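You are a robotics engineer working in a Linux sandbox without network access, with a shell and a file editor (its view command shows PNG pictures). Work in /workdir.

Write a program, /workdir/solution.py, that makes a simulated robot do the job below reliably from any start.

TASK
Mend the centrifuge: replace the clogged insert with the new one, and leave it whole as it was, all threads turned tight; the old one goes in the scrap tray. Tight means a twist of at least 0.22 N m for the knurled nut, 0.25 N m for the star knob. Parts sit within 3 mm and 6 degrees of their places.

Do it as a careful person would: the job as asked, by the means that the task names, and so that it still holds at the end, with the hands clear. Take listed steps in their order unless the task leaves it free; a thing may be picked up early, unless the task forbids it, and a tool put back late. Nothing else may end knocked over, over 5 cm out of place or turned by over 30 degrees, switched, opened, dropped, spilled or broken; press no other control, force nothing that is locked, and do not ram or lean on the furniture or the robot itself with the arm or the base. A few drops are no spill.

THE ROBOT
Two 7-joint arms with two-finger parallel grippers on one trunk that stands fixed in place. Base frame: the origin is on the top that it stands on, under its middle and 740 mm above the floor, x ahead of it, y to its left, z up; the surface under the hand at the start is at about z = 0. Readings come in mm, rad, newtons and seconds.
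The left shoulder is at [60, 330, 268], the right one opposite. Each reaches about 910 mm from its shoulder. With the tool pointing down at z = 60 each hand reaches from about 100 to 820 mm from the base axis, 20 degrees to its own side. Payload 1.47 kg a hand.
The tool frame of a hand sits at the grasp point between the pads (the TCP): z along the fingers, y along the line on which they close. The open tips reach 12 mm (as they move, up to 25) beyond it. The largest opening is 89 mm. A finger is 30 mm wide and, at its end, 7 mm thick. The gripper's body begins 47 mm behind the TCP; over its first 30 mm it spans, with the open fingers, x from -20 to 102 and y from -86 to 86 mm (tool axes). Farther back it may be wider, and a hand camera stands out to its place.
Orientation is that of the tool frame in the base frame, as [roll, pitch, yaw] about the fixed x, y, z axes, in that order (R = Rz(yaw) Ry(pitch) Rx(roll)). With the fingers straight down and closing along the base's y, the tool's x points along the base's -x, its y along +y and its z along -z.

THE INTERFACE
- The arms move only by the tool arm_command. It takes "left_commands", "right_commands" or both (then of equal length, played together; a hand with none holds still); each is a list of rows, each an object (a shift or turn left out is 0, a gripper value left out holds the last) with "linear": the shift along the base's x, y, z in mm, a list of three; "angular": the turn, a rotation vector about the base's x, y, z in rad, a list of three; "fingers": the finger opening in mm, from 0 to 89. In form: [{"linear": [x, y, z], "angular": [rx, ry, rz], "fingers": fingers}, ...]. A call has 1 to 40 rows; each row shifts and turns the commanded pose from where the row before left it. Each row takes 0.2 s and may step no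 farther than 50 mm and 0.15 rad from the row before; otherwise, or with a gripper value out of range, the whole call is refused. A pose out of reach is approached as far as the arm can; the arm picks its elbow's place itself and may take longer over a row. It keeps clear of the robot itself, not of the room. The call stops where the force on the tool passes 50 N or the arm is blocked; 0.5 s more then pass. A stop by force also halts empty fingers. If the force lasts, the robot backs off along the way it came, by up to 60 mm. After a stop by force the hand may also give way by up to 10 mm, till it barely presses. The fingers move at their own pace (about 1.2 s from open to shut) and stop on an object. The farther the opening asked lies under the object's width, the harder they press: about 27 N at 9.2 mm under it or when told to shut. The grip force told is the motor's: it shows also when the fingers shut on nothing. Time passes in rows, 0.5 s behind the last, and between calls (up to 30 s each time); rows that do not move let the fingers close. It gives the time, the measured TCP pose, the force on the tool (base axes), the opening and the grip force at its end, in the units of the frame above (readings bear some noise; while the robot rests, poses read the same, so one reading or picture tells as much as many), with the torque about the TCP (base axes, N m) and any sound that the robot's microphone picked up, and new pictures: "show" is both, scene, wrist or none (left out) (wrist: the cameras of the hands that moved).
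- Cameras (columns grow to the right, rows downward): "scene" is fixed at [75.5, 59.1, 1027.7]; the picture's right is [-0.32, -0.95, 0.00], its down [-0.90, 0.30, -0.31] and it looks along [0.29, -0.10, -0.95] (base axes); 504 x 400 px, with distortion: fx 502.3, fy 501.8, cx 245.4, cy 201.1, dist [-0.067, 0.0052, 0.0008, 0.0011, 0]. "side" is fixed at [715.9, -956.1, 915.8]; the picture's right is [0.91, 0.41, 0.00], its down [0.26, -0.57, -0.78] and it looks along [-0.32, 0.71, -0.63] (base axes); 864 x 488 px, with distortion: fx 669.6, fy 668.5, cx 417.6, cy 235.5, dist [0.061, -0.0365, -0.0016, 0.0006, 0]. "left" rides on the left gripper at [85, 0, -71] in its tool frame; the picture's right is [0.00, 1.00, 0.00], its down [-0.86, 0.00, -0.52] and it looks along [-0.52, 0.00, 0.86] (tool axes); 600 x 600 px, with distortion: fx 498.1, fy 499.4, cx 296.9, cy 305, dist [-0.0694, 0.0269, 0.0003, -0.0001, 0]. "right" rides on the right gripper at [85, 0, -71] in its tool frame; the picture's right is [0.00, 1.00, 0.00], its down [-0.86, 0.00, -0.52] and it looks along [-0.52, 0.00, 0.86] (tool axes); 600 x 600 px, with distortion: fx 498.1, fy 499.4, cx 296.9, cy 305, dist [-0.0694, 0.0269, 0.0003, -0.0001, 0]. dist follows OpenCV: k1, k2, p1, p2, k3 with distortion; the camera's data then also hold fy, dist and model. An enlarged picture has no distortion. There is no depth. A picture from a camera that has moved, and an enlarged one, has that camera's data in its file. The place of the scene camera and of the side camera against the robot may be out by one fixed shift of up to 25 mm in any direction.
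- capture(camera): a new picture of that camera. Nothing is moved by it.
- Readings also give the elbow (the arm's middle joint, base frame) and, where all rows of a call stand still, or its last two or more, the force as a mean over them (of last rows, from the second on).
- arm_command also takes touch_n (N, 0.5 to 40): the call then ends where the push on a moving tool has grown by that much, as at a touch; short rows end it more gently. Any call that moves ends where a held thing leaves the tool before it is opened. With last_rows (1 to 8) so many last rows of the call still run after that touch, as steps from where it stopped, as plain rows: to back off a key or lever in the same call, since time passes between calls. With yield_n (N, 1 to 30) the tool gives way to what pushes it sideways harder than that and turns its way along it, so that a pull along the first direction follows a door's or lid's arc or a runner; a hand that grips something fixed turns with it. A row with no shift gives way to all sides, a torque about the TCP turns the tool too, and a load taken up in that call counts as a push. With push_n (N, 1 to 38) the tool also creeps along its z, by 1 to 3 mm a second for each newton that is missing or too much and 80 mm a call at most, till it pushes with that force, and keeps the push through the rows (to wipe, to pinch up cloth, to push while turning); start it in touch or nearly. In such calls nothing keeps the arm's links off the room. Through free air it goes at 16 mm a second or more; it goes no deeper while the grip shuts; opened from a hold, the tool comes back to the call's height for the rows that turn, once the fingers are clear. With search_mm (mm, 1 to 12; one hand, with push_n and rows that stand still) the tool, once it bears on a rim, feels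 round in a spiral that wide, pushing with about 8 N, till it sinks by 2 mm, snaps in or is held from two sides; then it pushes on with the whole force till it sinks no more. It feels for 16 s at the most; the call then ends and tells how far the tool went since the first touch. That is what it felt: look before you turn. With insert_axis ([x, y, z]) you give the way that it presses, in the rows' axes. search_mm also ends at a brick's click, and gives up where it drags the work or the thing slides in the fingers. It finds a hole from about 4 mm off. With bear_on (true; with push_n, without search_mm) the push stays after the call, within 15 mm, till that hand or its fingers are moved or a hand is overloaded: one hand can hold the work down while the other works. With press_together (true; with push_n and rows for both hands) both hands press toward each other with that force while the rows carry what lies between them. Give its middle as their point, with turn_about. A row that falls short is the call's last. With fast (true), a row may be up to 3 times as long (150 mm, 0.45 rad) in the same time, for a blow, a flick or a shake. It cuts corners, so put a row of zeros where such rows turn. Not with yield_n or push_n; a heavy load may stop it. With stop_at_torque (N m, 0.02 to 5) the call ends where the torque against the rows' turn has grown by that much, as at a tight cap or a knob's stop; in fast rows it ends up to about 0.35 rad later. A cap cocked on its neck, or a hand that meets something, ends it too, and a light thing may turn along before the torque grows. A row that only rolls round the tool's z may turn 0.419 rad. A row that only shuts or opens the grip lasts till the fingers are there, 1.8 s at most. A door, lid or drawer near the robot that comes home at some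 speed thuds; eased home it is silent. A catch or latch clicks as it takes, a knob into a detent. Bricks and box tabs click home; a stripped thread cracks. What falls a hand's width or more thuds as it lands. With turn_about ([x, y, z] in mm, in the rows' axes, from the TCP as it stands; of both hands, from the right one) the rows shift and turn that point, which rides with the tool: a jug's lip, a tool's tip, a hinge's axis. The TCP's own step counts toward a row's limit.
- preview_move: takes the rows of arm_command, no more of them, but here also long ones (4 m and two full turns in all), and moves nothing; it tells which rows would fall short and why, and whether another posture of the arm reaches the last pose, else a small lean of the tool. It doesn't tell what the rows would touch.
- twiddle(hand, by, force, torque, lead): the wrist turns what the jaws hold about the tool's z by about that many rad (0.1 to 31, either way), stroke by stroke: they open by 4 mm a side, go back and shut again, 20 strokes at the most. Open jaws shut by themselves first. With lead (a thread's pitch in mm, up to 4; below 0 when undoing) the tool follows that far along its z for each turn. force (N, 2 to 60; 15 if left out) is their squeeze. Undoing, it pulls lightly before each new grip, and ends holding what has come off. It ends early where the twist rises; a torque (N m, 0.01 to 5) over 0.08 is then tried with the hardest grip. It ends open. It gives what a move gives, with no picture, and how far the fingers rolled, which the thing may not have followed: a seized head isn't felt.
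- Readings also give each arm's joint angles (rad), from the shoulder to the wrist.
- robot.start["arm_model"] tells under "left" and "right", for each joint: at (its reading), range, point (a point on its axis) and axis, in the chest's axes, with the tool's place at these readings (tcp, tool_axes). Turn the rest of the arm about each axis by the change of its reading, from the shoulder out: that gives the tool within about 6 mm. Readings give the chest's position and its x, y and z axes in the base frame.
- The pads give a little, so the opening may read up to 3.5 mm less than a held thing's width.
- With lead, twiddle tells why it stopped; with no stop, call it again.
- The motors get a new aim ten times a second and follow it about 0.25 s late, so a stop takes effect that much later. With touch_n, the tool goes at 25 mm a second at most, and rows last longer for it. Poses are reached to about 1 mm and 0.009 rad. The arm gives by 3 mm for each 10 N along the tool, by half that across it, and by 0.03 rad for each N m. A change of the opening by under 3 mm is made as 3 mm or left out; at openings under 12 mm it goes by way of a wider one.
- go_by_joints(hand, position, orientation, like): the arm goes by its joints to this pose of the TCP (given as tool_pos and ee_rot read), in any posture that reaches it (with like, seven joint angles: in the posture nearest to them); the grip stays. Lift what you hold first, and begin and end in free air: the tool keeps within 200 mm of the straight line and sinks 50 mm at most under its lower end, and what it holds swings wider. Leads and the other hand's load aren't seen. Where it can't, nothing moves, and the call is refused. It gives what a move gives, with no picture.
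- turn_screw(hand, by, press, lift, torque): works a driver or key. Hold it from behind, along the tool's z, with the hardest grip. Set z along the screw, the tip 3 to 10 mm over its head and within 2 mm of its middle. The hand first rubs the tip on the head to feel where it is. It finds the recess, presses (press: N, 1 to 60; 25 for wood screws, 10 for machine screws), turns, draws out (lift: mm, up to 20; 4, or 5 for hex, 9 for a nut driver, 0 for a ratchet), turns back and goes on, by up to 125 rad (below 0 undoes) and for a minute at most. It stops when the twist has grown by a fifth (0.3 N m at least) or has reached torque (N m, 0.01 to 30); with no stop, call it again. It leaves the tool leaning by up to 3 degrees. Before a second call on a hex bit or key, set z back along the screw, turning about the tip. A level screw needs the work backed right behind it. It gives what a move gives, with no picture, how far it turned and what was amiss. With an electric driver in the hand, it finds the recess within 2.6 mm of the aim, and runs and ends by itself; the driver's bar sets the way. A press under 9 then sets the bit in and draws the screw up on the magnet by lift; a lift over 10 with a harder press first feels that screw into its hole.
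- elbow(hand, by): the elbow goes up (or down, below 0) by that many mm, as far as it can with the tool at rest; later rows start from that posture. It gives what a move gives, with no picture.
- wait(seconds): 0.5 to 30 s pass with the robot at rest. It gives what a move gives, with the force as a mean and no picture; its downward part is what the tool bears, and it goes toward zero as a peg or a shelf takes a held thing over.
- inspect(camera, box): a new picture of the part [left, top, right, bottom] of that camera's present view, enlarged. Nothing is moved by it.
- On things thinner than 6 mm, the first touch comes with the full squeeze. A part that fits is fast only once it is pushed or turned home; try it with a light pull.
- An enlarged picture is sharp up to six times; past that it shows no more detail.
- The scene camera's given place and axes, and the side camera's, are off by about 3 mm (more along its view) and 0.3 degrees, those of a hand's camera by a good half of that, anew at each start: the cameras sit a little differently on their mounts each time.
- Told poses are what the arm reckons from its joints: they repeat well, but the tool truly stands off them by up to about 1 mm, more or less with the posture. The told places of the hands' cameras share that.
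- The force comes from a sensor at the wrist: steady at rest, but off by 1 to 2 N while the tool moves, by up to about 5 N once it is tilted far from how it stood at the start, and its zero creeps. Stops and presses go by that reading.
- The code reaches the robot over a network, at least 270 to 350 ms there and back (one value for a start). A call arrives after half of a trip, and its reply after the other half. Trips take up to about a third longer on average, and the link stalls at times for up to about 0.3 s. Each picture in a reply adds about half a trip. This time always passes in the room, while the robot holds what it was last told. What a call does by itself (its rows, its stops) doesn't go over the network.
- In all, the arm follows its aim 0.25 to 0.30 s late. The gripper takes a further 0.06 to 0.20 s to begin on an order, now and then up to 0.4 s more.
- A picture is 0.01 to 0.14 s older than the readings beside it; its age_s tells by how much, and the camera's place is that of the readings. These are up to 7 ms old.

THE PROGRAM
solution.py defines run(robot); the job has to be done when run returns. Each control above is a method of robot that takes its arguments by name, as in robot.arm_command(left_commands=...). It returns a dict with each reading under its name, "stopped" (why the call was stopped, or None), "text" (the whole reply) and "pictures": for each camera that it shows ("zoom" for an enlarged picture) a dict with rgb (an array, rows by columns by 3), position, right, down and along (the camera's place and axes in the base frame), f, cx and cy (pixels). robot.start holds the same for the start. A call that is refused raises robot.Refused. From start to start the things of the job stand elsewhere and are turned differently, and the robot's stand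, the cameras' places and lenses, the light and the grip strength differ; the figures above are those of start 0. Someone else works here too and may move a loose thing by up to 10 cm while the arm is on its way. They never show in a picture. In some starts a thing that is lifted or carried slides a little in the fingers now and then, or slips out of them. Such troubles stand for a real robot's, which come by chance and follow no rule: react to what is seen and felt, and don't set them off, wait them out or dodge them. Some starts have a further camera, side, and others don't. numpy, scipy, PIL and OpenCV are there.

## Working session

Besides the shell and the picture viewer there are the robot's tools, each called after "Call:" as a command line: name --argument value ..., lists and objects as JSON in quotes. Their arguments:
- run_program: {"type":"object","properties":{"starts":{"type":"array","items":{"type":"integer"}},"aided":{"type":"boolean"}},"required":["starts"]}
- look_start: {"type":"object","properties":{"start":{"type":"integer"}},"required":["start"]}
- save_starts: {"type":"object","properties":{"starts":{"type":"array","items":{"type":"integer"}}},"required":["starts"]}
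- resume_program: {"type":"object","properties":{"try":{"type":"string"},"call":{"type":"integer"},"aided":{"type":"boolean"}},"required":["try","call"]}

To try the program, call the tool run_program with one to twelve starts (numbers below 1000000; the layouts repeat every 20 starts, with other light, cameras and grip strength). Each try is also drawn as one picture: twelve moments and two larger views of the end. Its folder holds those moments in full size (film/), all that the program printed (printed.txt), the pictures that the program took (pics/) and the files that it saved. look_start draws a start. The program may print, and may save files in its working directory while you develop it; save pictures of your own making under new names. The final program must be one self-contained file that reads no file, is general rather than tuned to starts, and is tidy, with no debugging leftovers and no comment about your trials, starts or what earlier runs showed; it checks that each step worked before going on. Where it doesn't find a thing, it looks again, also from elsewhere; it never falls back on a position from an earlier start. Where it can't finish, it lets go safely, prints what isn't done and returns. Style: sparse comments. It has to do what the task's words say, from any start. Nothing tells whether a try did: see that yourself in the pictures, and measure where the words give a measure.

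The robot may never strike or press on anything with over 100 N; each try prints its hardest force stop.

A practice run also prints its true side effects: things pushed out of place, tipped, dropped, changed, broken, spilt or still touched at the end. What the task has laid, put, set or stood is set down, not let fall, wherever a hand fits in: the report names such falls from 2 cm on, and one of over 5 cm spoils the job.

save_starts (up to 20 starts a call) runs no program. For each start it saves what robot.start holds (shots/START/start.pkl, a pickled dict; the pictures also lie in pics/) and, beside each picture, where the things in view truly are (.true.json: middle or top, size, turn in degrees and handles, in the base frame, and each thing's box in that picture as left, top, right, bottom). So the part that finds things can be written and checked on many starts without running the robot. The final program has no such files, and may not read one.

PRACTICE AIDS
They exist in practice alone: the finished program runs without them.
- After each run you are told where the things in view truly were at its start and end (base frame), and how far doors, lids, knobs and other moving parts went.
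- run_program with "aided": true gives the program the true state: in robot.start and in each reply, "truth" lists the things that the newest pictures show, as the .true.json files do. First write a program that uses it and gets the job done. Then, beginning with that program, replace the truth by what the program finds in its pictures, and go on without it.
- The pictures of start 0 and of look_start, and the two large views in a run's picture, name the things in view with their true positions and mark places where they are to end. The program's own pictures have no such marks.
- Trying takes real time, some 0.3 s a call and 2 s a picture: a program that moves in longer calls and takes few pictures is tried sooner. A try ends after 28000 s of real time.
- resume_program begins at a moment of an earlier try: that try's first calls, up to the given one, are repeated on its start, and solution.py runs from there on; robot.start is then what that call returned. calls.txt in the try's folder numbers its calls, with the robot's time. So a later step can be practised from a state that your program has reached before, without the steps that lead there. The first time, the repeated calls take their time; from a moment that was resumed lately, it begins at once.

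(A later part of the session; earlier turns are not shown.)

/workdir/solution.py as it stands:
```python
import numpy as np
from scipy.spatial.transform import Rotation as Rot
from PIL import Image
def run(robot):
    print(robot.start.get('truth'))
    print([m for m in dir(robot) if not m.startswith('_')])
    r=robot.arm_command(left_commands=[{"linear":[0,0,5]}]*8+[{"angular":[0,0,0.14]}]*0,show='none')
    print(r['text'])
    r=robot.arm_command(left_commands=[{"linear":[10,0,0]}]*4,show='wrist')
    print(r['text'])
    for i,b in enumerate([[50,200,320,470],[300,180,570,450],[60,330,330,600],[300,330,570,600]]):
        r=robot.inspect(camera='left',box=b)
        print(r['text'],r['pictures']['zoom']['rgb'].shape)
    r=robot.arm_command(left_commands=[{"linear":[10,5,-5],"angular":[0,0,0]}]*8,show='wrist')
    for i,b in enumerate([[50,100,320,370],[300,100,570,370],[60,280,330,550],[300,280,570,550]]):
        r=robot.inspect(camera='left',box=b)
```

View /workdir/pics/b.png

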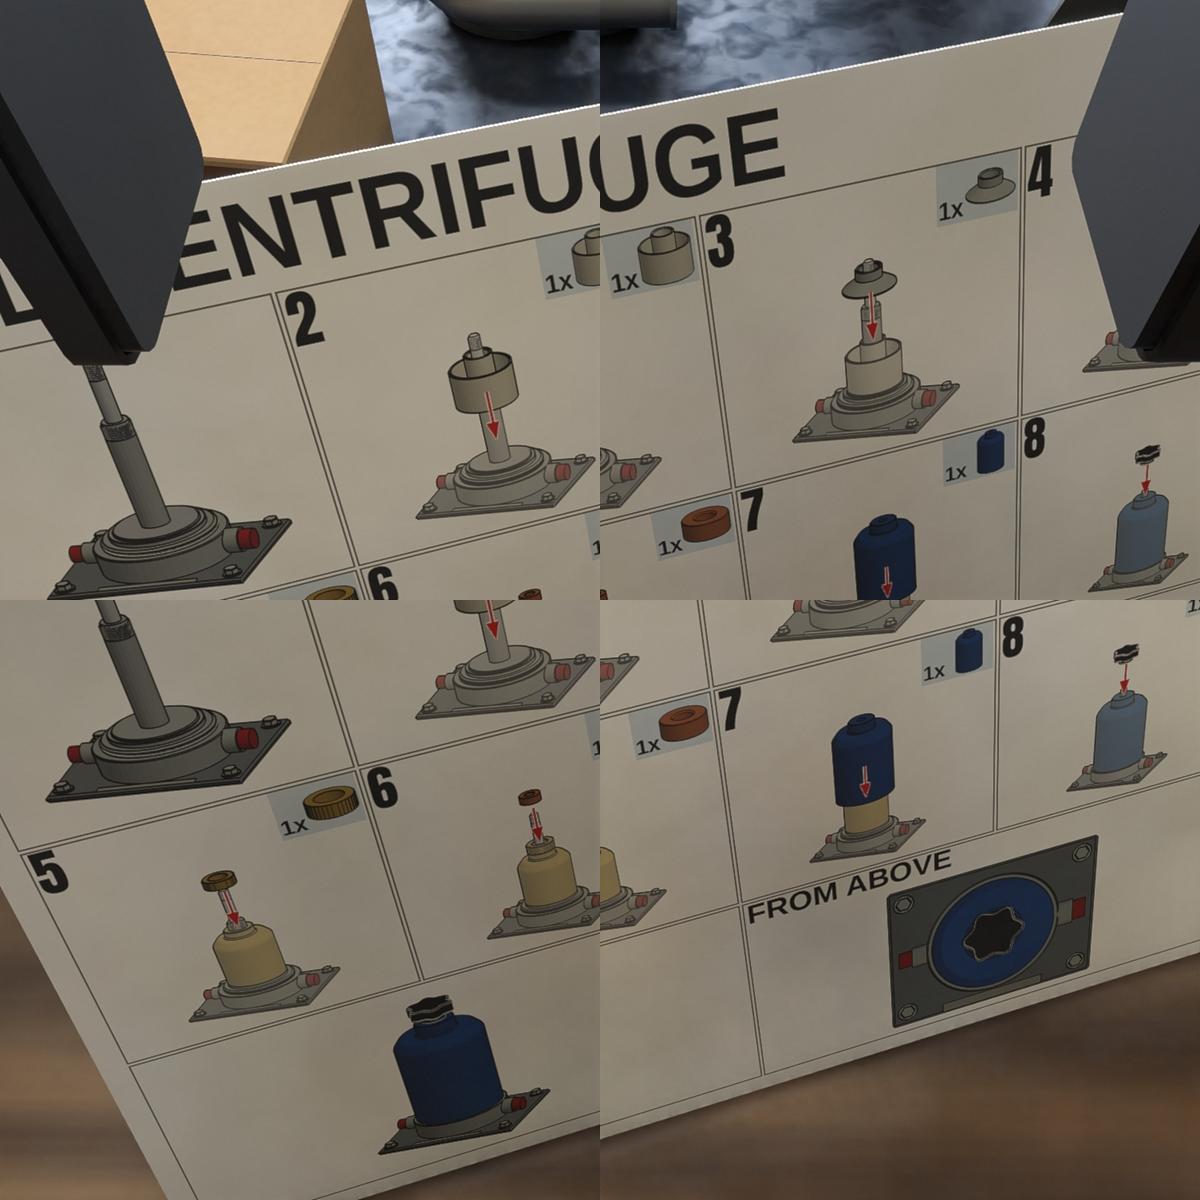

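```bash
mkdir -p /workdir/dev; cd /workdir/dev; cat > lib.py <<'E'
import numpy as np, cv2
from scipy.spatial.transform import Rotation as Rot
def orient(az, tilt=0.0):
    """tool leaning toward azimuth az (deg) by tilt (deg); az=0,tilt=0 is the start orientation"""
    base=np.diag([-1.0,1.0,-1.0])
    return Rot.from_euler('z',az,degrees=True).as_matrix()@Rot.from_euler('y',-tilt,degrees=True).as_matrix()@base
class H:
    def __init__(s,robot,side):
        s.r=robot; s.side=side; s.last=robot.start
    @property
    def pos(s): return np.array(s.last[s.side+'_tool_pos'],float)
    @property
    def R(s): return Rot.from_euler('xyz',s.last[s.side+'_ee_rot']).as_matrix()
    def log(s,tag=''):
        r=s.last;k=s.side
        print(tag,'t',r['t'],k,r[k+'_tool_pos'],r[k+'_ee_rot'],'F',r[k+'_contact_force'],'T',r[k+'_ft_torque'],'open',r[k+'_opening'],'gf',r[k+'_gripper_force'],'q',r[k+'_joint angles'],'STOP' if r['stopped'] else '',r['stopped'] or '')
        extra=[l for l in r['text'].split('\n') if not l.startswith(('left','right','chest','t:'))]
        if extra: print('   ',extra)
    def rows(s,rows,**kw):
        s.last=s.r.arm_command(**{s.side+'_commands':rows},**kw); s.log(); return s.last
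    def go(s,p=None,R=None,f=None,step=40,astep=0.14,**kw):
        p=s.pos if p is None else np.array(p,float)
        d=p-s.pos
        w=np.zeros(3) if R is None else Rot.from_matrix(R@s.R.T).as_rotvec()
        n=int(max(1,np.ceil(np.linalg.norm(d)/step),np.ceil(np.linalg.norm(w)/astep)))
        row={'linear':(d/n).tolist(),'angular':(w/n).tolist()}
        if f is not None: row['fingers']=f
        return s.rows([row]*n,**kw)
    def by(s,d,**kw): return s.go(s.pos+np.array(d,float),**kw)
    def grip(s,f,**kw): return s.rows([{'fingers':f}],**kw)
    def call(s,name,**kw):
        s.last=getattr(s.r,name)(**kw); s.log(name); return s.last
    def snap(s):
        r=s.r.capture(camera=s.side)
        truth(r)
        return r['pictures'][s.side]
def truth(r):
    for t in r.get('truth',[]):
        if t['name'] not in('leaflet','scrap tray','rotor liner box'): print('    T',t)
E
cat > mk.sh <<'E'
#!/bin/bash
cat /workdir/dev/lib.py - > /workdir/solution.py
E
chmod +x mk.sh
cat > mont.py <<'E'
import sys,glob,numpy as np
from PIL import Image,ImageDraw
out=sys.argv[1];n=int(sys.argv[2]);sz=int(sys.argv[3]);fs=sys.argv[4:]
ims=[]
for f in fs:
    im=Image.open(f).convert('RGB')
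    if 'left' in f or 'right' in f or 'zoom' in f: im=im.rotate(180)
    im.thumbnail((sz,sz)); c=Image.new('RGB',(sz,sz)); c.paste(im,(0,0)); ImageDraw.Draw(c).text((3,3),f.replace('runs/','').replace('/pics',''),fill=(0,255,0)); ims.append(np.array(c))
while len(ims)%n: ims.append(np.zeros((sz,sz,3),np.uint8))
Image.fromarray(np.vstack([np.hstack(ims[i:i+n]) for i in range(0,len(ims),n)])).save(out)
E
./mk.sh <<'E'
def run(robot):
    L=H(robot,'left');Rr=H(robot,'right')
    L.go([330,300,380]); 
    Rr.last=L.last
    C=np.array([370,-50,0.])
    Rr.go(C+[0,0,300],orient(60)); Rr.snap()
    Rr.go(C+[0,0,240],orient(60)); Rr.snap()
    Rr.go(C+[0,0,185],orient(60),f=70,step=15); Rr.snap()
    Rr.call('twiddle',hand='right',by=-31,force=30,lead=-2)
    Rr.snap()
    robot.capture(camera='side')
E
```

```text
(no output)
```

Call:
run_program --starts '[0]' --aided true

```text
start 0: the program ran to its end; ended at 78 s after 10 calls; force stops 0; side effects: none; picture: runs/003_start0/film.png
truly, at the start (base frame, mm): new insert middle [356.0, 94.0, 27.0], turned 122.0 degrees; outer cover middle [370.0, -50.0, 99.0], turned -90.0 degrees; star knob middle [370.0, -50.0, 180.0], turned -90.0 degrees; scrap tray top [283.0, -279.0, 4.0], turned -51.0 degrees; leaflet middle [618.0, 104.0, 133.0], turned -73.0 degrees; scrap tray middle [283.0, -279.0, 15.0], turned -51.0 degrees
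truly, at the end (base frame, mm): new insert middle [356.0, 94.0, 27.0], turned 122.0 degrees; outer cover middle [370.0, -50.0, 99.0], turned -90.0 degrees; star knob middle [370.0, -50.0, 183.0], turned -90.0 degrees; scrap tray top [283.0, -279.0, 4.0], turned -51.0 degrees; leaflet middle [618.0, 104.0, 133.0], turned -73.0 degrees; scrap tray middle [283.0, -279.0, 15.0], turned -51.0 degrees
712, -0.279, 2.178, -0.183, 1.655, -2.791]  
 t 5.3 right [370.4, -49.6, 299.7] [3.14, -0.004, -2.094] F [0.0, -0.3, 0.2] T [0.04, -0.01, -0.01] open 88.8 gf 0.1 q [2.049, -0.52, -1.065, 2.026, -0.456, 1.407, -3.061]  
    T {'name': 'new insert', 'centre': [356.0, 94.0, 27.0], 'size': [64.0, 64.0, 54.0], 'yaw': 122.0, 'tilt': 0, 'foot_top_z': [0.0, 54.0]}
    T {'name': 'outer cover', 'centre': [370.0, -50.0, 99.0], 'size': [96.0, 96.0, 141.0], 'yaw': -90.0, 'tilt': 0, 'foot_top_z': [28.0, 169.0]}
    T {'name': 'star knob', 'centre': [370.0, -50.0, 180.0], 'size': [49.0, 43.0, 22.0], 'yaw': -90.0, 'tilt': 0, 'foot_top_z': [169.0, 191.0]}
 t 7.1 right [368.7, -50.4, 240.3] [3.141, 0.0, -2.096] F [0.1, -0.1, 0.4] T [0.01, 0.01, 0.0] open 88.8 gf 0.0 q [2.19, -0.689, -1.19, 2.159, -0.653, 1.337, -2.915]  
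    T {'name': 'new insert', 'centre': [356.0, 94.0, 27.0], 'size': [64.0, 64.0, 54.0], 'yaw': 122.0, 'tilt': 0, 'foot_top_z': [0.0, 54.0]}
    T {'name': 'outer cover', 'centre': [370.0, -50.0, 99.0], 'size': [96.0, 96.0, 141.0], 'yaw': -90.0, 'tilt': 0, 'foot_top_z': [28.0, 169.0]}
    T {'name': 'star knob', 'centre': [370.0, -50.0, 180.0], 'size': [49.0, 43.0, 22.0], 'yaw': -90.0, 'tilt': 0, 'foot_top_z': [169.0, 191.0]}
 t 9.3 right [370.5, -49.3, 185.4] [3.141, 0.0, -2.096] F [-0.2, -0.3, 0.3] T [0.04, -0.04, 0.0] open 69.9 gf 0.1 q [2.232, -0.672, -1.319, 2.253, -0.709, 1.187, -2.899]  
    T {'name': 'new insert', 'centre': [356.0, 94.0, 27.0], 'size': [64.0, 64.0, 54.0], 'yaw': 122.0, 'tilt': 0, 'foot_top_z': [0.0, 54.0]}
    T {'name': 'outer cover', 'centre': [370.0, -50.0, 99.0], 'size': [96.0, 96.0, 141.0], 'yaw': -90.0, 'tilt': 0, 'foot_top_z': [28.0, 169.0]}
    T {'name': 'star knob', 'centre': [370.0, -50.0, 180.0], 'size': [49.0, 43.0, 22.0], 'yaw': -90.0, 'tilt': 0, 'foot_top_z': [169.0, 191.0]}
twiddle t 76.9 right [370.2, -49.8, 188.3] [3.124, -0.009, -2.089] F [0.3, -0.2, 0.4] T [0.02, 0.03, 0.01] open 72.8 gf 0.0 q [2.136, -0.487, -1.288, 2.258, -0.51, 1.1, -3.058]  
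    ['fingers rolled: -12.566', 'strokes: 5']
    T {'name': 'new insert', 'centre': [356.0, 94.0, 27.0], 'size': [64.0, 64.0, 54.0], 'yaw': 122.0, 'tilt': 0, 'foot_top_z': [0.0, 54.0]}
    T {'name': 'outer cover', 'centre': [370.0, -50.0, 99.0], 'size': [96.0, 96.0, 141.0], 'yaw': -90.0, 'tilt': 0, 'foot_top_z': [28.0, 169.0]}
    T {'name': 'star knob', 'centre': [370.0, -50.0, 183.0], 'size': [49.0, 43.0, 22.0], 'yaw': -90.0, 'tilt': 0, 'foot_top_z': [172.0, 194.0]}
```

```bash
cd /workdir; ls runs runs/003_start0/pics; python3 dev/mont.py pics/a.png 2 600 $(ls runs/003_start0/pics/*right.png | tail -4)
```

```text
runs:
002_start0
003_start0

runs/003_start0/pics:
000_left.json
000_left.png
000_right.json
000_right.png
000_scene.json
000_scene.png
000_side.json
000_side.png
004_right.json
004_right.png
006_right.json
006_right.png
008_right.json
008_right.png
011_right.json
011_right.png
012_side.json
012_side.png
```

View /workdir/pics/a.png

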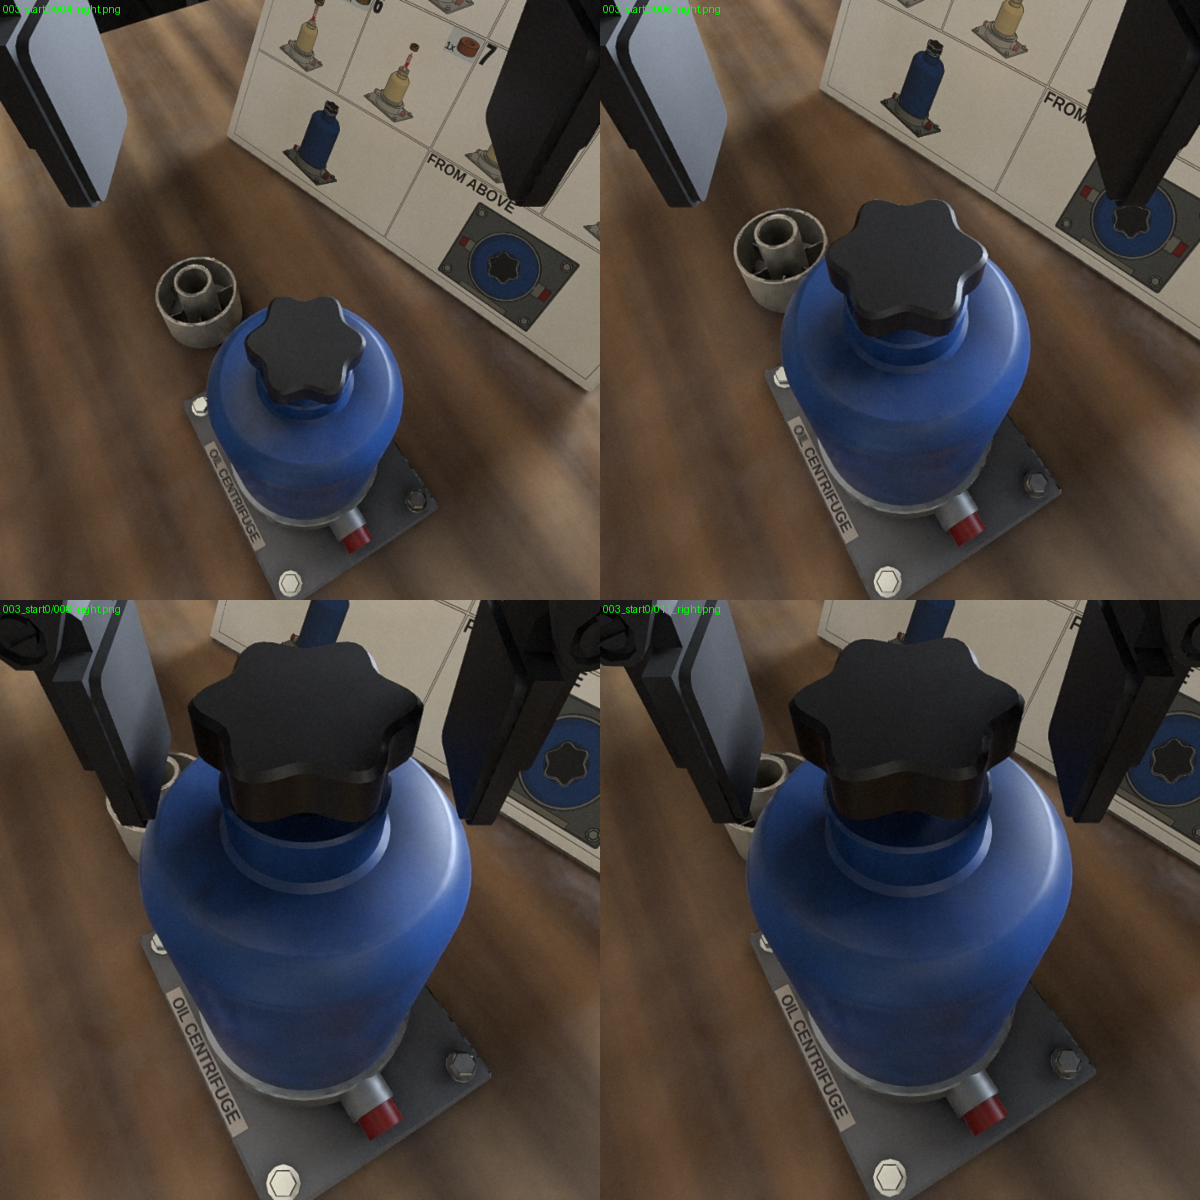

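```bash
cd /workdir/dev; cat ../runs/003_start0/calls.txt; ./mk.sh <<'E'
def run(robot):
    Rr=H(robot,'right')
    for i in range(5):
        r=Rr.call('twiddle',hand='right',by=-31,force=30,lead=-1.5)
        print(r['text'][-300:])
        Rr.snap()
        if r['right_gripper_force']>5: break
E
```

```text
1 2.8 s arm_command
2 5.3 s arm_command
3 5.6 s capture
4 7.1 s arm_command
5 7.4 s capture
6 9.3 s arm_command
7 9.6 s capture
8 76.9 s twiddle
9 77.2 s capture
10 77.7 s capture
```

Call:
resume_program --try "003_start0" --call 10 --aided true

```text
start 0: the program ran to its end; ended at 233 s after 6 calls; force stops 0; side effects: spin knob is still touched; picture: runs/004_start0/film.png
truly, at the start (base frame, mm): new insert middle [356.0, 94.0, 27.0], turned 122.0 degrees; outer cover middle [370.0, -50.0, 99.0], turned -90.0 degrees; star knob middle [370.0, -50.0, 180.0], turned -90.0 degrees; scrap tray top [283.0, -279.0, 4.0], turned -51.0 degrees; leaflet middle [618.0, 104.0, 133.0], turned -73.0 degrees; scrap tray middle [283.0, -279.0, 15.0], turned -51.0 degrees
truly, at the end (base frame, mm): new insert middle [356.0, 94.0, 27.0], turned 122.0 degrees; outer cover middle [370.0, -50.0, 99.0], turned -90.0 degrees; star knob middle [370.0, -50.0, 194.0], turned 91.0 degrees; scrap tray top [283.0, -279.0, 4.0], turned -51.0 degrees; leaflet middle [618.0, 104.0, 133.0], turned -73.0 degrees; scrap tray middle [283.0, -279.0, 15.0], turned -51.0 degrees
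, 0.0, 1.0]]
fingers rolled: -12.566
strokes: 5
    T {'name': 'new insert', 'centre': [356.0, 94.0, 27.0], 'size': [64.0, 64.0, 54.0], 'yaw': 122.0, 'tilt': 0, 'foot_top_z': [0.0, 54.0]}
    T {'name': 'outer cover', 'centre': [370.0, -50.0, 99.0], 'size': [96.0, 96.0, 141.0], 'yaw': -90.0, 'tilt': 0, 'foot_top_z': [28.0, 169.0]}
    T {'name': 'star knob', 'centre': [370.0, -50.0, 186.0], 'size': [49.0, 43.0, 22.0], 'yaw': -89.0, 'tilt': 0, 'foot_top_z': [175.0, 197.0]}
twiddle t 212.6 right [369.6, -50.4, 194.8] [-3.138, -0.005, -2.077] F [-0.3, 0.0, 0.8] T [0.01, -0.05, 0.0] open 72.8 gf 0.1 q [2.108, -0.482, -1.248, 2.258, -0.518, 1.112, -3.058]  
    ['fingers rolled: -12.566', 'strokes: 5']
0.05, 0.0]
right_opening: 72.8
right_gripper_force: 0.1
right_joint angles: [2.108, -0.482, -1.248, 2.258, -0.518, 1.112, -3.058]
right_elbow: [164.9, -409.0, 535.0]
chest position: [-0.0, -0.0, 268.0]
chest axes: [[1.0, 0.0, 0.0], [0.0, 1.0, 0.0], [0.0, 0.0, 1.0]]
fingers rolled: -12.566
strokes: 5
    T {'name': 'new insert', 'centre': [356.0, 94.0, 27.0], 'size': [64.0, 64.0, 54.0], 'yaw': 122.0, 'tilt': 0, 'foot_top_z': [0.0, 54.0]}
    T {'name': 'outer cover', 'centre': [370.0, -50.0, 99.0], 'size': [96.0, 96.0, 141.0], 'yaw': -90.0, 'tilt': 0, 'foot_top_z': [28.0, 169.0]}
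    T {'name': 'star knob', 'centre': [370.0, -50.0, 189.0], 'size': [49.0, 43.0, 22.0], 'yaw': -89.0, 'tilt': 0, 'foot_top_z': [178.0, 200.0]}
twiddle t 232.8 right [370.3, -48.9, 200.4] [-3.135, -0.005, -2.082] F [-0.5, -0.1, 0.2] T [0.02, -0.07, 0.0] open 48.8 gf 26.4 q [2.155, -0.552, -1.262, 2.239, -0.585, 1.162, -3.0] STOP it has come off its thread and is still held
    ['fingers rolled: -3.142', 'strokes: 2', 'stopped: it has come off its thread and is still held']
26.4
right_joint angles: [2.155, -0.552, -1.262, 2.239, -0.585, 1.162, -3.0]
right_elbow: [179.0, -418.9, 526.0]
chest position: [-0.0, -0.0, 268.0]
chest axes: [[1.0, 0.0, 0.0], [0.0, 1.0, 0.0], [0.0, 0.0, 1.0]]
fingers rolled: -3.142
strokes: 2
stopped: it has come off its thread and is still held
    T {'name': 'new insert', 'centre': [356.0, 94.0, 27.0], 'size': [64.0, 64.0, 54.0], 'yaw': 122.0, 'tilt': 0, 'foot_top_z': [0.0, 54.0]}
    T {'name': 'outer cover', 'centre': [370.0, -50.0, 99.0], 'size': [96.0, 96.0, 141.0], 'yaw': -90.0, 'tilt': 0, 'foot_top_z': [28.0, 169.0]}
    T {'name': 'star knob', 'centre': [370.0, -50.0, 194.0], 'size': [49.0, 43.0, 22.0], 'yaw': 91.0, 'tilt': 1, 'foot_top_z': [183.0, 206.0]}
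```

```bash
cd /workdir; cat $(ls -d runs/* | tail -1)/printed.txt | cut -c1-300
```

```text
twiddle t 145.4 right [370.2, -49.2, 192.0] [-3.138, -0.009, -2.086] F [-0.2, -0.1, 0.6] T [0.01, -0.05, 0.0] open 72.8 gf 0.0 q [2.119, -0.469, -1.264, 2.257, -0.51, 1.103, -3.058]  
    ['fingers rolled: -12.566', 'strokes: 5']
-0.05, 0.0]
right_opening: 72.8
right_gripper_force: 0.0
right_joint angles: [2.119, -0.469, -1.264, 2.257, -0.51, 1.103, -3.058]
right_elbow: [163.9, -405.1, 536.8]
chest position: [-0.0, -0.0, 268.0]
chest axes: [[1.0, 0.0, 0.0], [0.0, 1.0, 0.0], [0.0, 0.0, 1.0]]
fingers rolled: -12.566
strokes: 5
    T {'name': 'new insert', 'centre': [356.0, 94.0, 27.0], 'size': [64.0, 64.0, 54.0], 'yaw': 122.0, 'tilt': 0, 'foot_top_z': [0.0, 54.0]}
    T {'name': 'outer cover', 'centre': [370.0, -50.0, 99.0], 'size': [96.0, 96.0, 141.0], 'yaw': -90.0, 'tilt': 0, 'foot_top_z': [28.0, 169.0]}
    T {'name': 'star knob', 'centre': [370.0, -50.0, 186.0], 'size': [49.0, 43.0, 22.0], 'yaw': -89.0, 'tilt': 0, 'foot_top_z': [175.0, 197.0]}
twiddle t 212.6 right [369.6, -50.4, 194.8] [-3.138, -0.005, -2.077] F [-0.3, 0.0, 0.8] T [0.01, -0.05, 0.0] open 72.8 gf 0.1 q [2.108, -0.482, -1.248, 2.258, -0.518, 1.112, -3.058]  
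    ['fingers rolled: -12.566', 'strokes: 5']
0.05, 0.0]
right_opening: 72.8
right_gripper_force: 0.1
right_joint angles: [2.108, -0.482, -1.248, 2.258, -0.518, 1.112, -3.058]
right_elbow: [164.9, -409.0, 535.0]
chest position: [-0.0, -0.0, 268.0]
chest axes: [[1.0, 0.0, 0.0], [0.0, 1.0, 0.0], [0.0, 0.0, 1.0]]
fingers rolled: -12.566
strokes: 5
    T {'name': 'new insert', 'centre': [356.0, 94.0, 27.0], 'size': [64.0, 64.0, 54.0], 'yaw': 122.0, 'tilt': 0, 'foot_top_z': [0.0, 54.0]}
    T {'name': 'outer cover', 'centre': [370.0, -50.0, 99.0], 'size': [96.0, 96.0, 141.0], 'yaw': -90.0, 'tilt': 0, 'foot_top_z': [28.0, 169.0]}
    T {'name': 'star knob', 'centre': [370.0, -50.0, 189.0], 'size': [49.0, 43.0, 22.0], 'yaw': -89.0, 'tilt': 0, 'foot_top_z': [178.0, 200.0]}
twiddle t 232.8 right [370.3, -48.9, 200.4] [-3.135, -0.005, -2.082] F [-0.5, -0.1, 0.2] T [0.02, -0.07, 0.0] open 48.8 gf 26.4 q [2.155, -0.552, -1.262, 2.239, -0.585, 1.162, -3.0] STOP it has come off its thread and is still held
    ['fingers rolled: -3.142', 'strokes: 2', 'stopped: it has come off its thread and is still held']
26.4
right_joint angles: [2.155, -0.552, -1.262, 2.239, -0.585, 1.162, -3.0]
right_elbow: [179.0, -418.9, 526.0]
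chest position: [-0.0, -0.0, 268.0]
chest axes: [[1.0, 0.0, 0.0], [0.0, 1.0, 0.0], [0.0, 0.0, 1.0]]
fingers rolled: -3.142
strokes: 2
stopped: it has come off its thread and is still held
    T {'name': 'new insert', 'centre': [356.0, 94.0, 27.0], 'size': [64.0, 64.0, 54.0], 'yaw': 122.0, 'tilt': 0, 'foot_top_z': [0.0, 54.0]}
    T {'name': 'outer cover', 'centre': [370.0, -50.0, 99.0], 'size': [96.0, 96.0, 141.0], 'yaw': -90.0, 'tilt': 0, 'foot_top_z': [28.0, 169.0]}
    T {'name': 'star knob', 'centre': [370.0, -50.0, 194.0], 'size': [49.0, 43.0, 22.0], 'yaw': 91.0, 'tilt': 1, 'foot_top_z': [183.0, 206.0]}
```

```bash
cd /workdir/dev; cat ../runs/004_start0/calls.txt | tail -3; ./mk.sh <<'E'
def run(robot):
    L=H(robot,'left');Rr=H(robot,'right')
    C=np.array([370,-50,0.])
    L.go([335,150,300],orient(-80,30))
    L.go([335,140,190],orient(-80,59))
    Rr.last=L.last
    Rr.by([0,0,30],step=10)
    L.snap()
    robot.inspect(camera='left',box=[200,200,400,400])
    Rr.go([430,-200,240]); Rr.go([430,-200,45]); Rr.go([430,-200,15],touch_n=5,step=5); Rr.grip(75); Rr.by([0,0,80]); Rr.snap(); Rr.by([0,0,140])
    Rr.go(C+[0,0,240],orient(45)); Rr.snap()
    L.snap()
    robot.inspect(camera='left',box=[200,200,400,400])
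E
```

```text
14 213.0 s capture
15 232.8 s twiddle
16 233.1 s capture
```

Call:
resume_program --try "004_start0" --call 16 --aided true

```text
start 0: the program ran to its end; ended at 256 s after 16 calls; force stops 0; side effects: none; picture: runs/005_start0/film.png
truly, at the start (base frame, mm): new insert middle [356.0, 94.0, 27.0], turned 122.0 degrees; outer cover middle [370.0, -50.0, 99.0], turned -90.0 degrees; star knob middle [370.0, -50.0, 180.0], turned -90.0 degrees; scrap tray top [283.0, -279.0, 4.0], turned -51.0 degrees; leaflet middle [618.0, 104.0, 133.0], turned -73.0 degrees; scrap tray middle [283.0, -279.0, 15.0], turned -51.0 degrees
truly, at the end (base frame, mm): new insert middle [356.0, 94.0, 27.0], turned 122.0 degrees; outer cover middle [370.0, -50.0, 99.0], turned -90.0 degrees; star knob middle [430.0, -202.0, 11.0], turned 91.0 degrees; scrap tray top [283.0, -279.0, 4.0], turned -51.0 degrees; leaflet middle [618.0, 104.0, 133.0], turned -73.0 degrees; scrap tray middle [283.0, -279.0, 15.0], turned -51.0 degrees
-2.962]  
 t 247.5 right [430.2, -200.5, 23.6] [-3.134, -0.005, -2.081] F [-0.7, -0.7, 1.6] T [0.02, -0.03, 0.01] open 48.8 gf 26.2 q [2.009, -1.264, -1.646, 2.412, -1.422, 1.3, -2.955] STOP stopped in row 7 (right hand): the force on the tool changed by as much as was asked; the commanded pose now lies on the row's line, as far along as the tool got
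    ["stopped in row 7 (right hand): the force on the tool changed by as much as was asked; the commanded pose now lies on the row's line, as far along as the tool got"]
 t 249.2 right [430.1, -200.5, 23.5] [-3.134, -0.005, -2.081] F [-0.3, 0.0, 0.7] T [0.0, -0.05, 0.0] open 74.8 gf 0.0 q [2.009, -1.264, -1.646, 2.412, -1.422, 1.3, -2.955]  
 t 250.4 right [430.5, -200.0, 103.3] [-3.133, -0.002, -2.08] F [0.1, -0.3, 0.6] T [0.04, 0.01, -0.01] open 74.8 gf 0.0 q [1.955, -1.215, -1.419, 2.388, -1.225, 1.415, -3.0]  
    T {'name': 'new insert', 'centre': [356.0, 94.0, 27.0], 'size': [64.0, 64.0, 54.0], 'yaw': 122.0, 'tilt': 0, 'foot_top_z': [0.0, 54.0]}
    T {'name': 'outer cover', 'centre': [370.0, -50.0, 99.0], 'size': [96.0, 96.0, 141.0], 'yaw': -90.0, 'tilt': 0, 'foot_top_z': [28.0, 169.0]}
    T {'name': 'star knob', 'centre': [430.0, -202.0, 11.0], 'size': [49.0, 43.0, 22.0], 'yaw': 91.0, 'tilt': 0, 'foot_top_z': [0.0, 22.0]}
 t 252.6 right [430.2, -200.4, 243.3] [-3.135, -0.003, -2.08] F [-0.3, -0.3, 0.9] T [0.04, -0.05, 0.0] open 74.8 gf 0.0 q [1.962, -1.136, -1.098, 2.185, -0.953, 1.67, -3.06]  
 t 254.5 right [369.5, -49.8, 239.6] [-3.14, -0.002, -2.356] F [-0.4, -0.3, 0.7] T [0.06, -0.05, 0.0] open 74.8 gf 0.0 q [2.309, -0.88, -1.203, 2.133, -0.808, 1.468, -2.534]  
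    T {'name': 'new insert', 'centre': [356.0, 94.0, 27.0], 'size': [64.0, 64.0, 54.0], 'yaw': 122.0, 'tilt': 0, 'foot_top_z': [0.0, 54.0]}
    T {'name': 'outer cover', 'centre': [370.0, -50.0, 99.0], 'size': [96.0, 96.0, 141.0], 'yaw': -90.0, 'tilt': 0, 'foot_top_z': [28.0, 169.0]}
    T {'name': 'star knob', 'centre': [430.0, -202.0, 11.0], 'size': [49.0, 43.0, 22.0], 'yaw': 91.0, 'tilt': 0, 'foot_top_z': [0.0, 22.0]}
    T {'name': 'new insert', 'centre': [356.0, 94.0, 27.0], 'size': [64.0, 64.0, 54.0], 'yaw': 122.0, 'tilt': 0, 'foot_top_z': [0.0, 54.0]}
    T {'name': 'outer cover', 'centre': [370.0, -50.0, 99.0], 'size': [96.0, 96.0, 141.0], 'yaw': -90.0, 'tilt': 0, 'foot_top_z': [28.0, 169.0]}
    T {'name': 'star knob', 'centre': [430.0, -202.0, 11.0], 'size': [49.0, 43.0, 22.0], 'yaw': 91.0, 'tilt': 0, 'foot_top_z': [0.0, 22.0]}
```

```bash
cd /workdir; D=$(ls -d runs/* | tail -1); grep -v "T {" $D/printed.txt | cut -c1-300; tail -2 $D/calls.txt; ls $D/pics; python3 dev/mont.py pics/a.png 3 600 $(ls $D/pics/*.png | grep -v /000_)
```

```text
 t 237.1 left [334.7, 152.1, 300.2] [-3.138, 0.524, 1.746] F [-0.3, -0.3, 0.0] T [0.03, -0.03, 0.02] open 88.8 gf 0.1 q [2.04, -1.831, -0.752, 2.506, -1.054, 1.724, -3.063]  
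 t 239.0 left [334.3, 148.1, 282.4] [3.14, 0.602, 1.744] F [-0.1, -0.2, -0.3] T [-0.02, -0.02, 0.02] open 88.8 gf 0.2 q [2.053, -2.012, -0.773, 2.587, -1.161, 1.752, -3.061]  
 t 240.5 right [370.0, -49.2, 230.5] [-3.134, -0.005, -2.082] F [-0.1, -0.1, 0.1] T [0.01, -0.02, 0.0] open 48.8 gf 26.5 q [2.185, -0.648, -1.213, 2.173, -0.635, 1.297, -2.948]  
 t 243.3 right [429.9, -199.9, 239.7] [-3.133, -0.005, -2.081] F [-0.3, 0.3, 0.4] T [-0.03, -0.04, -0.01] open 48.8 gf 27.0 q [1.958, -1.129, -1.107, 2.194, -0.953, 1.656, -3.061]  
 t 245.2 right [429.7, -199.4, 45.2] [-3.134, -0.005, -2.081] F [-0.3, -0.1, 0.3] T [0.02, -0.05, -0.01] open 48.8 gf 26.1 q [1.995, -1.255, -1.581, 2.412, -1.37, 1.337, -2.962]  
 t 247.5 right [430.2, -200.5, 23.6] [-3.134, -0.005, -2.081] F [-0.7, -0.7, 1.6] T [0.02, -0.03, 0.01] open 48.8 gf 26.2 q [2.009, -1.264, -1.646, 2.412, -1.422, 1.3, -2.955] STOP stopped in row 7 (right hand): the force on the tool changed by as much as was asked; the commanded pose now lies on th
    ["stopped in row 7 (right hand): the force on the tool changed by as much as was asked; the commanded pose now lies on the row's line, as far along as the tool got"]
 t 249.2 right [430.1, -200.5, 23.5] [-3.134, -0.005, -2.081] F [-0.3, 0.0, 0.7] T [0.0, -0.05, 0.0] open 74.8 gf 0.0 q [2.009, -1.264, -1.646, 2.412, -1.422, 1.3, -2.955]  
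 t 250.4 right [430.5, -200.0, 103.3] [-3.133, -0.002, -2.08] F [0.1, -0.3, 0.6] T [0.04, 0.01, -0.01] open 74.8 gf 0.0 q [1.955, -1.215, -1.419, 2.388, -1.225, 1.415, -3.0]  
 t 252.6 right [430.2, -200.4, 243.3] [-3.135, -0.003, -2.08] F [-0.3, -0.3, 0.9] T [0.04, -0.05, 0.0] open 74.8 gf 0.0 q [1.962, -1.136, -1.098, 2.185, -0.953, 1.67, -3.06]  
 t 254.5 right [369.5, -49.8, 239.6] [-3.14, -0.002, -2.356] F [-0.4, -0.3, 0.7] T [0.06, -0.05, 0.0] open 74.8 gf 0.0 q [2.309, -0.88, -1.203, 2.133, -0.808, 1.468, -2.534]  
31 255.3 s capture
32 255.8 s inspect
024_right.json
024_right.png
028_left.json
028_left.png
029_zoom.json
029_zoom.png
036_right.json
036_right.png
039_right.json
039_right.png
040_left.json
040_left.png
041_zoom.json
041_zoom.png
```

View /workdir/pics/a.png

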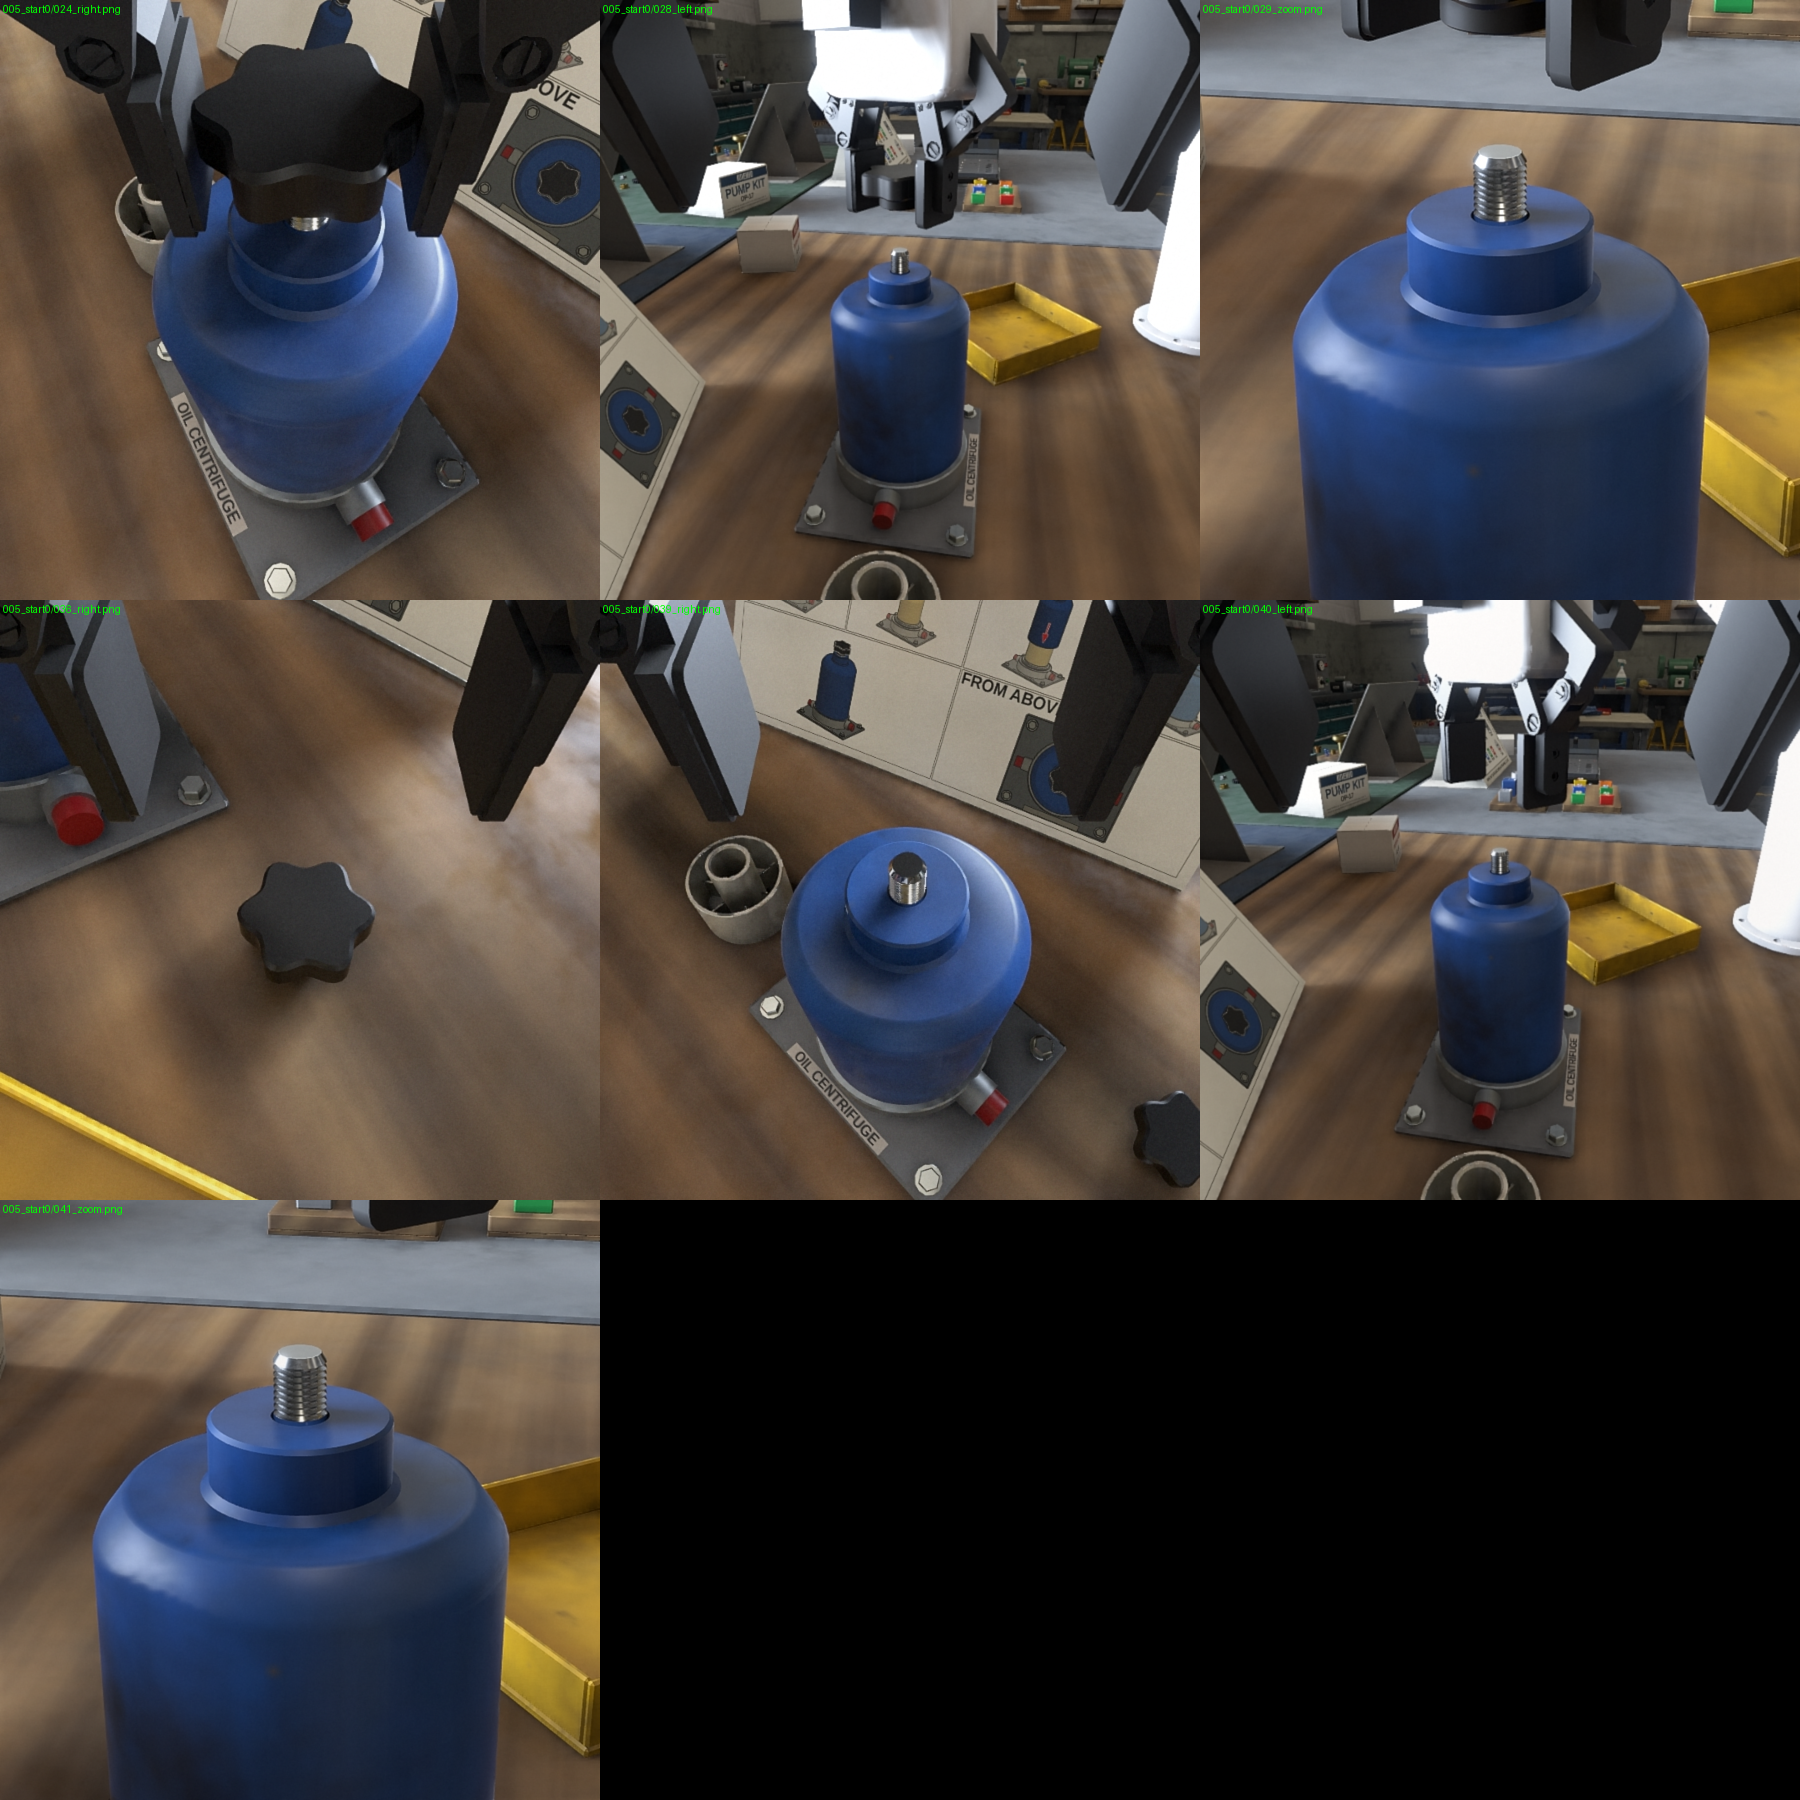

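```bash
cd /workdir/dev; cat >> lib.py <<'E'
def reach(w): return 12+np.sqrt(55**2-(35.465-(89-w)/2)**2)-42.04
def things(robot,side):
    return {t['name']:t for t in robot.capture(camera=side)['truth'] if 'centre' in t}
E
sed -i "s/not in('leaflet','scrap tray','rotor liner box')/not in('leaflet','scrap tray','rotor liner box') and str(t) not in SEEN/; s/print('    T',t)/print('    T',t); SEEN.add(str(t))/; s/^def truth(r):/SEEN=set()\ndef truth(r):/" lib.py
./mk.sh <<'E'
def run(robot):
    L=H(robot,'left');Rr=H(robot,'right')
    C=np.array([370,-50,0.])
    def look():
        L.snap(); robot.inspect(camera='left',box=[180,230,420,470]); Rr.snap()
    Rr.go(C+[0,0,181],step=20,f=60); Rr.grip(0); Rr.snap()
    Rr.by([0,0,20],step=5); Rr.go(C+[0,0,355],step=25); Rr.rows([{}]*3); L.snap()
    Rr.go([215,-120,355]); Rr.go([215,-120,165]); Rr.go([215,-120,140],touch_n=5,step=5); Rr.grip(70); Rr.by([0,0,60]); Rr.snap()
    Rr.go(C+[0,0,220]); look()
    T=things(robot,'left')
    known=['new insert','outer cover','star knob','scrap tray','leaflet']
    new=sorted([t for n,t in T.items() if n not in known],key=lambda t:-t['foot_top_z'][1])
    t=new[0]; print('NEXT',t)
    w=t['size'][0]; z=t['foot_top_z'][0]+2+reach(w)
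    Rr.go(C+[0,0,z],f=w+16,step=15); Rr.grip(0); look()
    Rr.go(C+[0,0,240],step=15)
    Rr.go([500,-170,240]); Rr.go([500,-170,45]); Rr.go([500,-170,15],touch_n=5,step=5); Rr.grip(60); Rr.by([0,0,60]); Rr.snap(); Rr.by([0,0,150])
    Rr.go(C+[0,0,220]); look()
E
```

```text
(no output)
```

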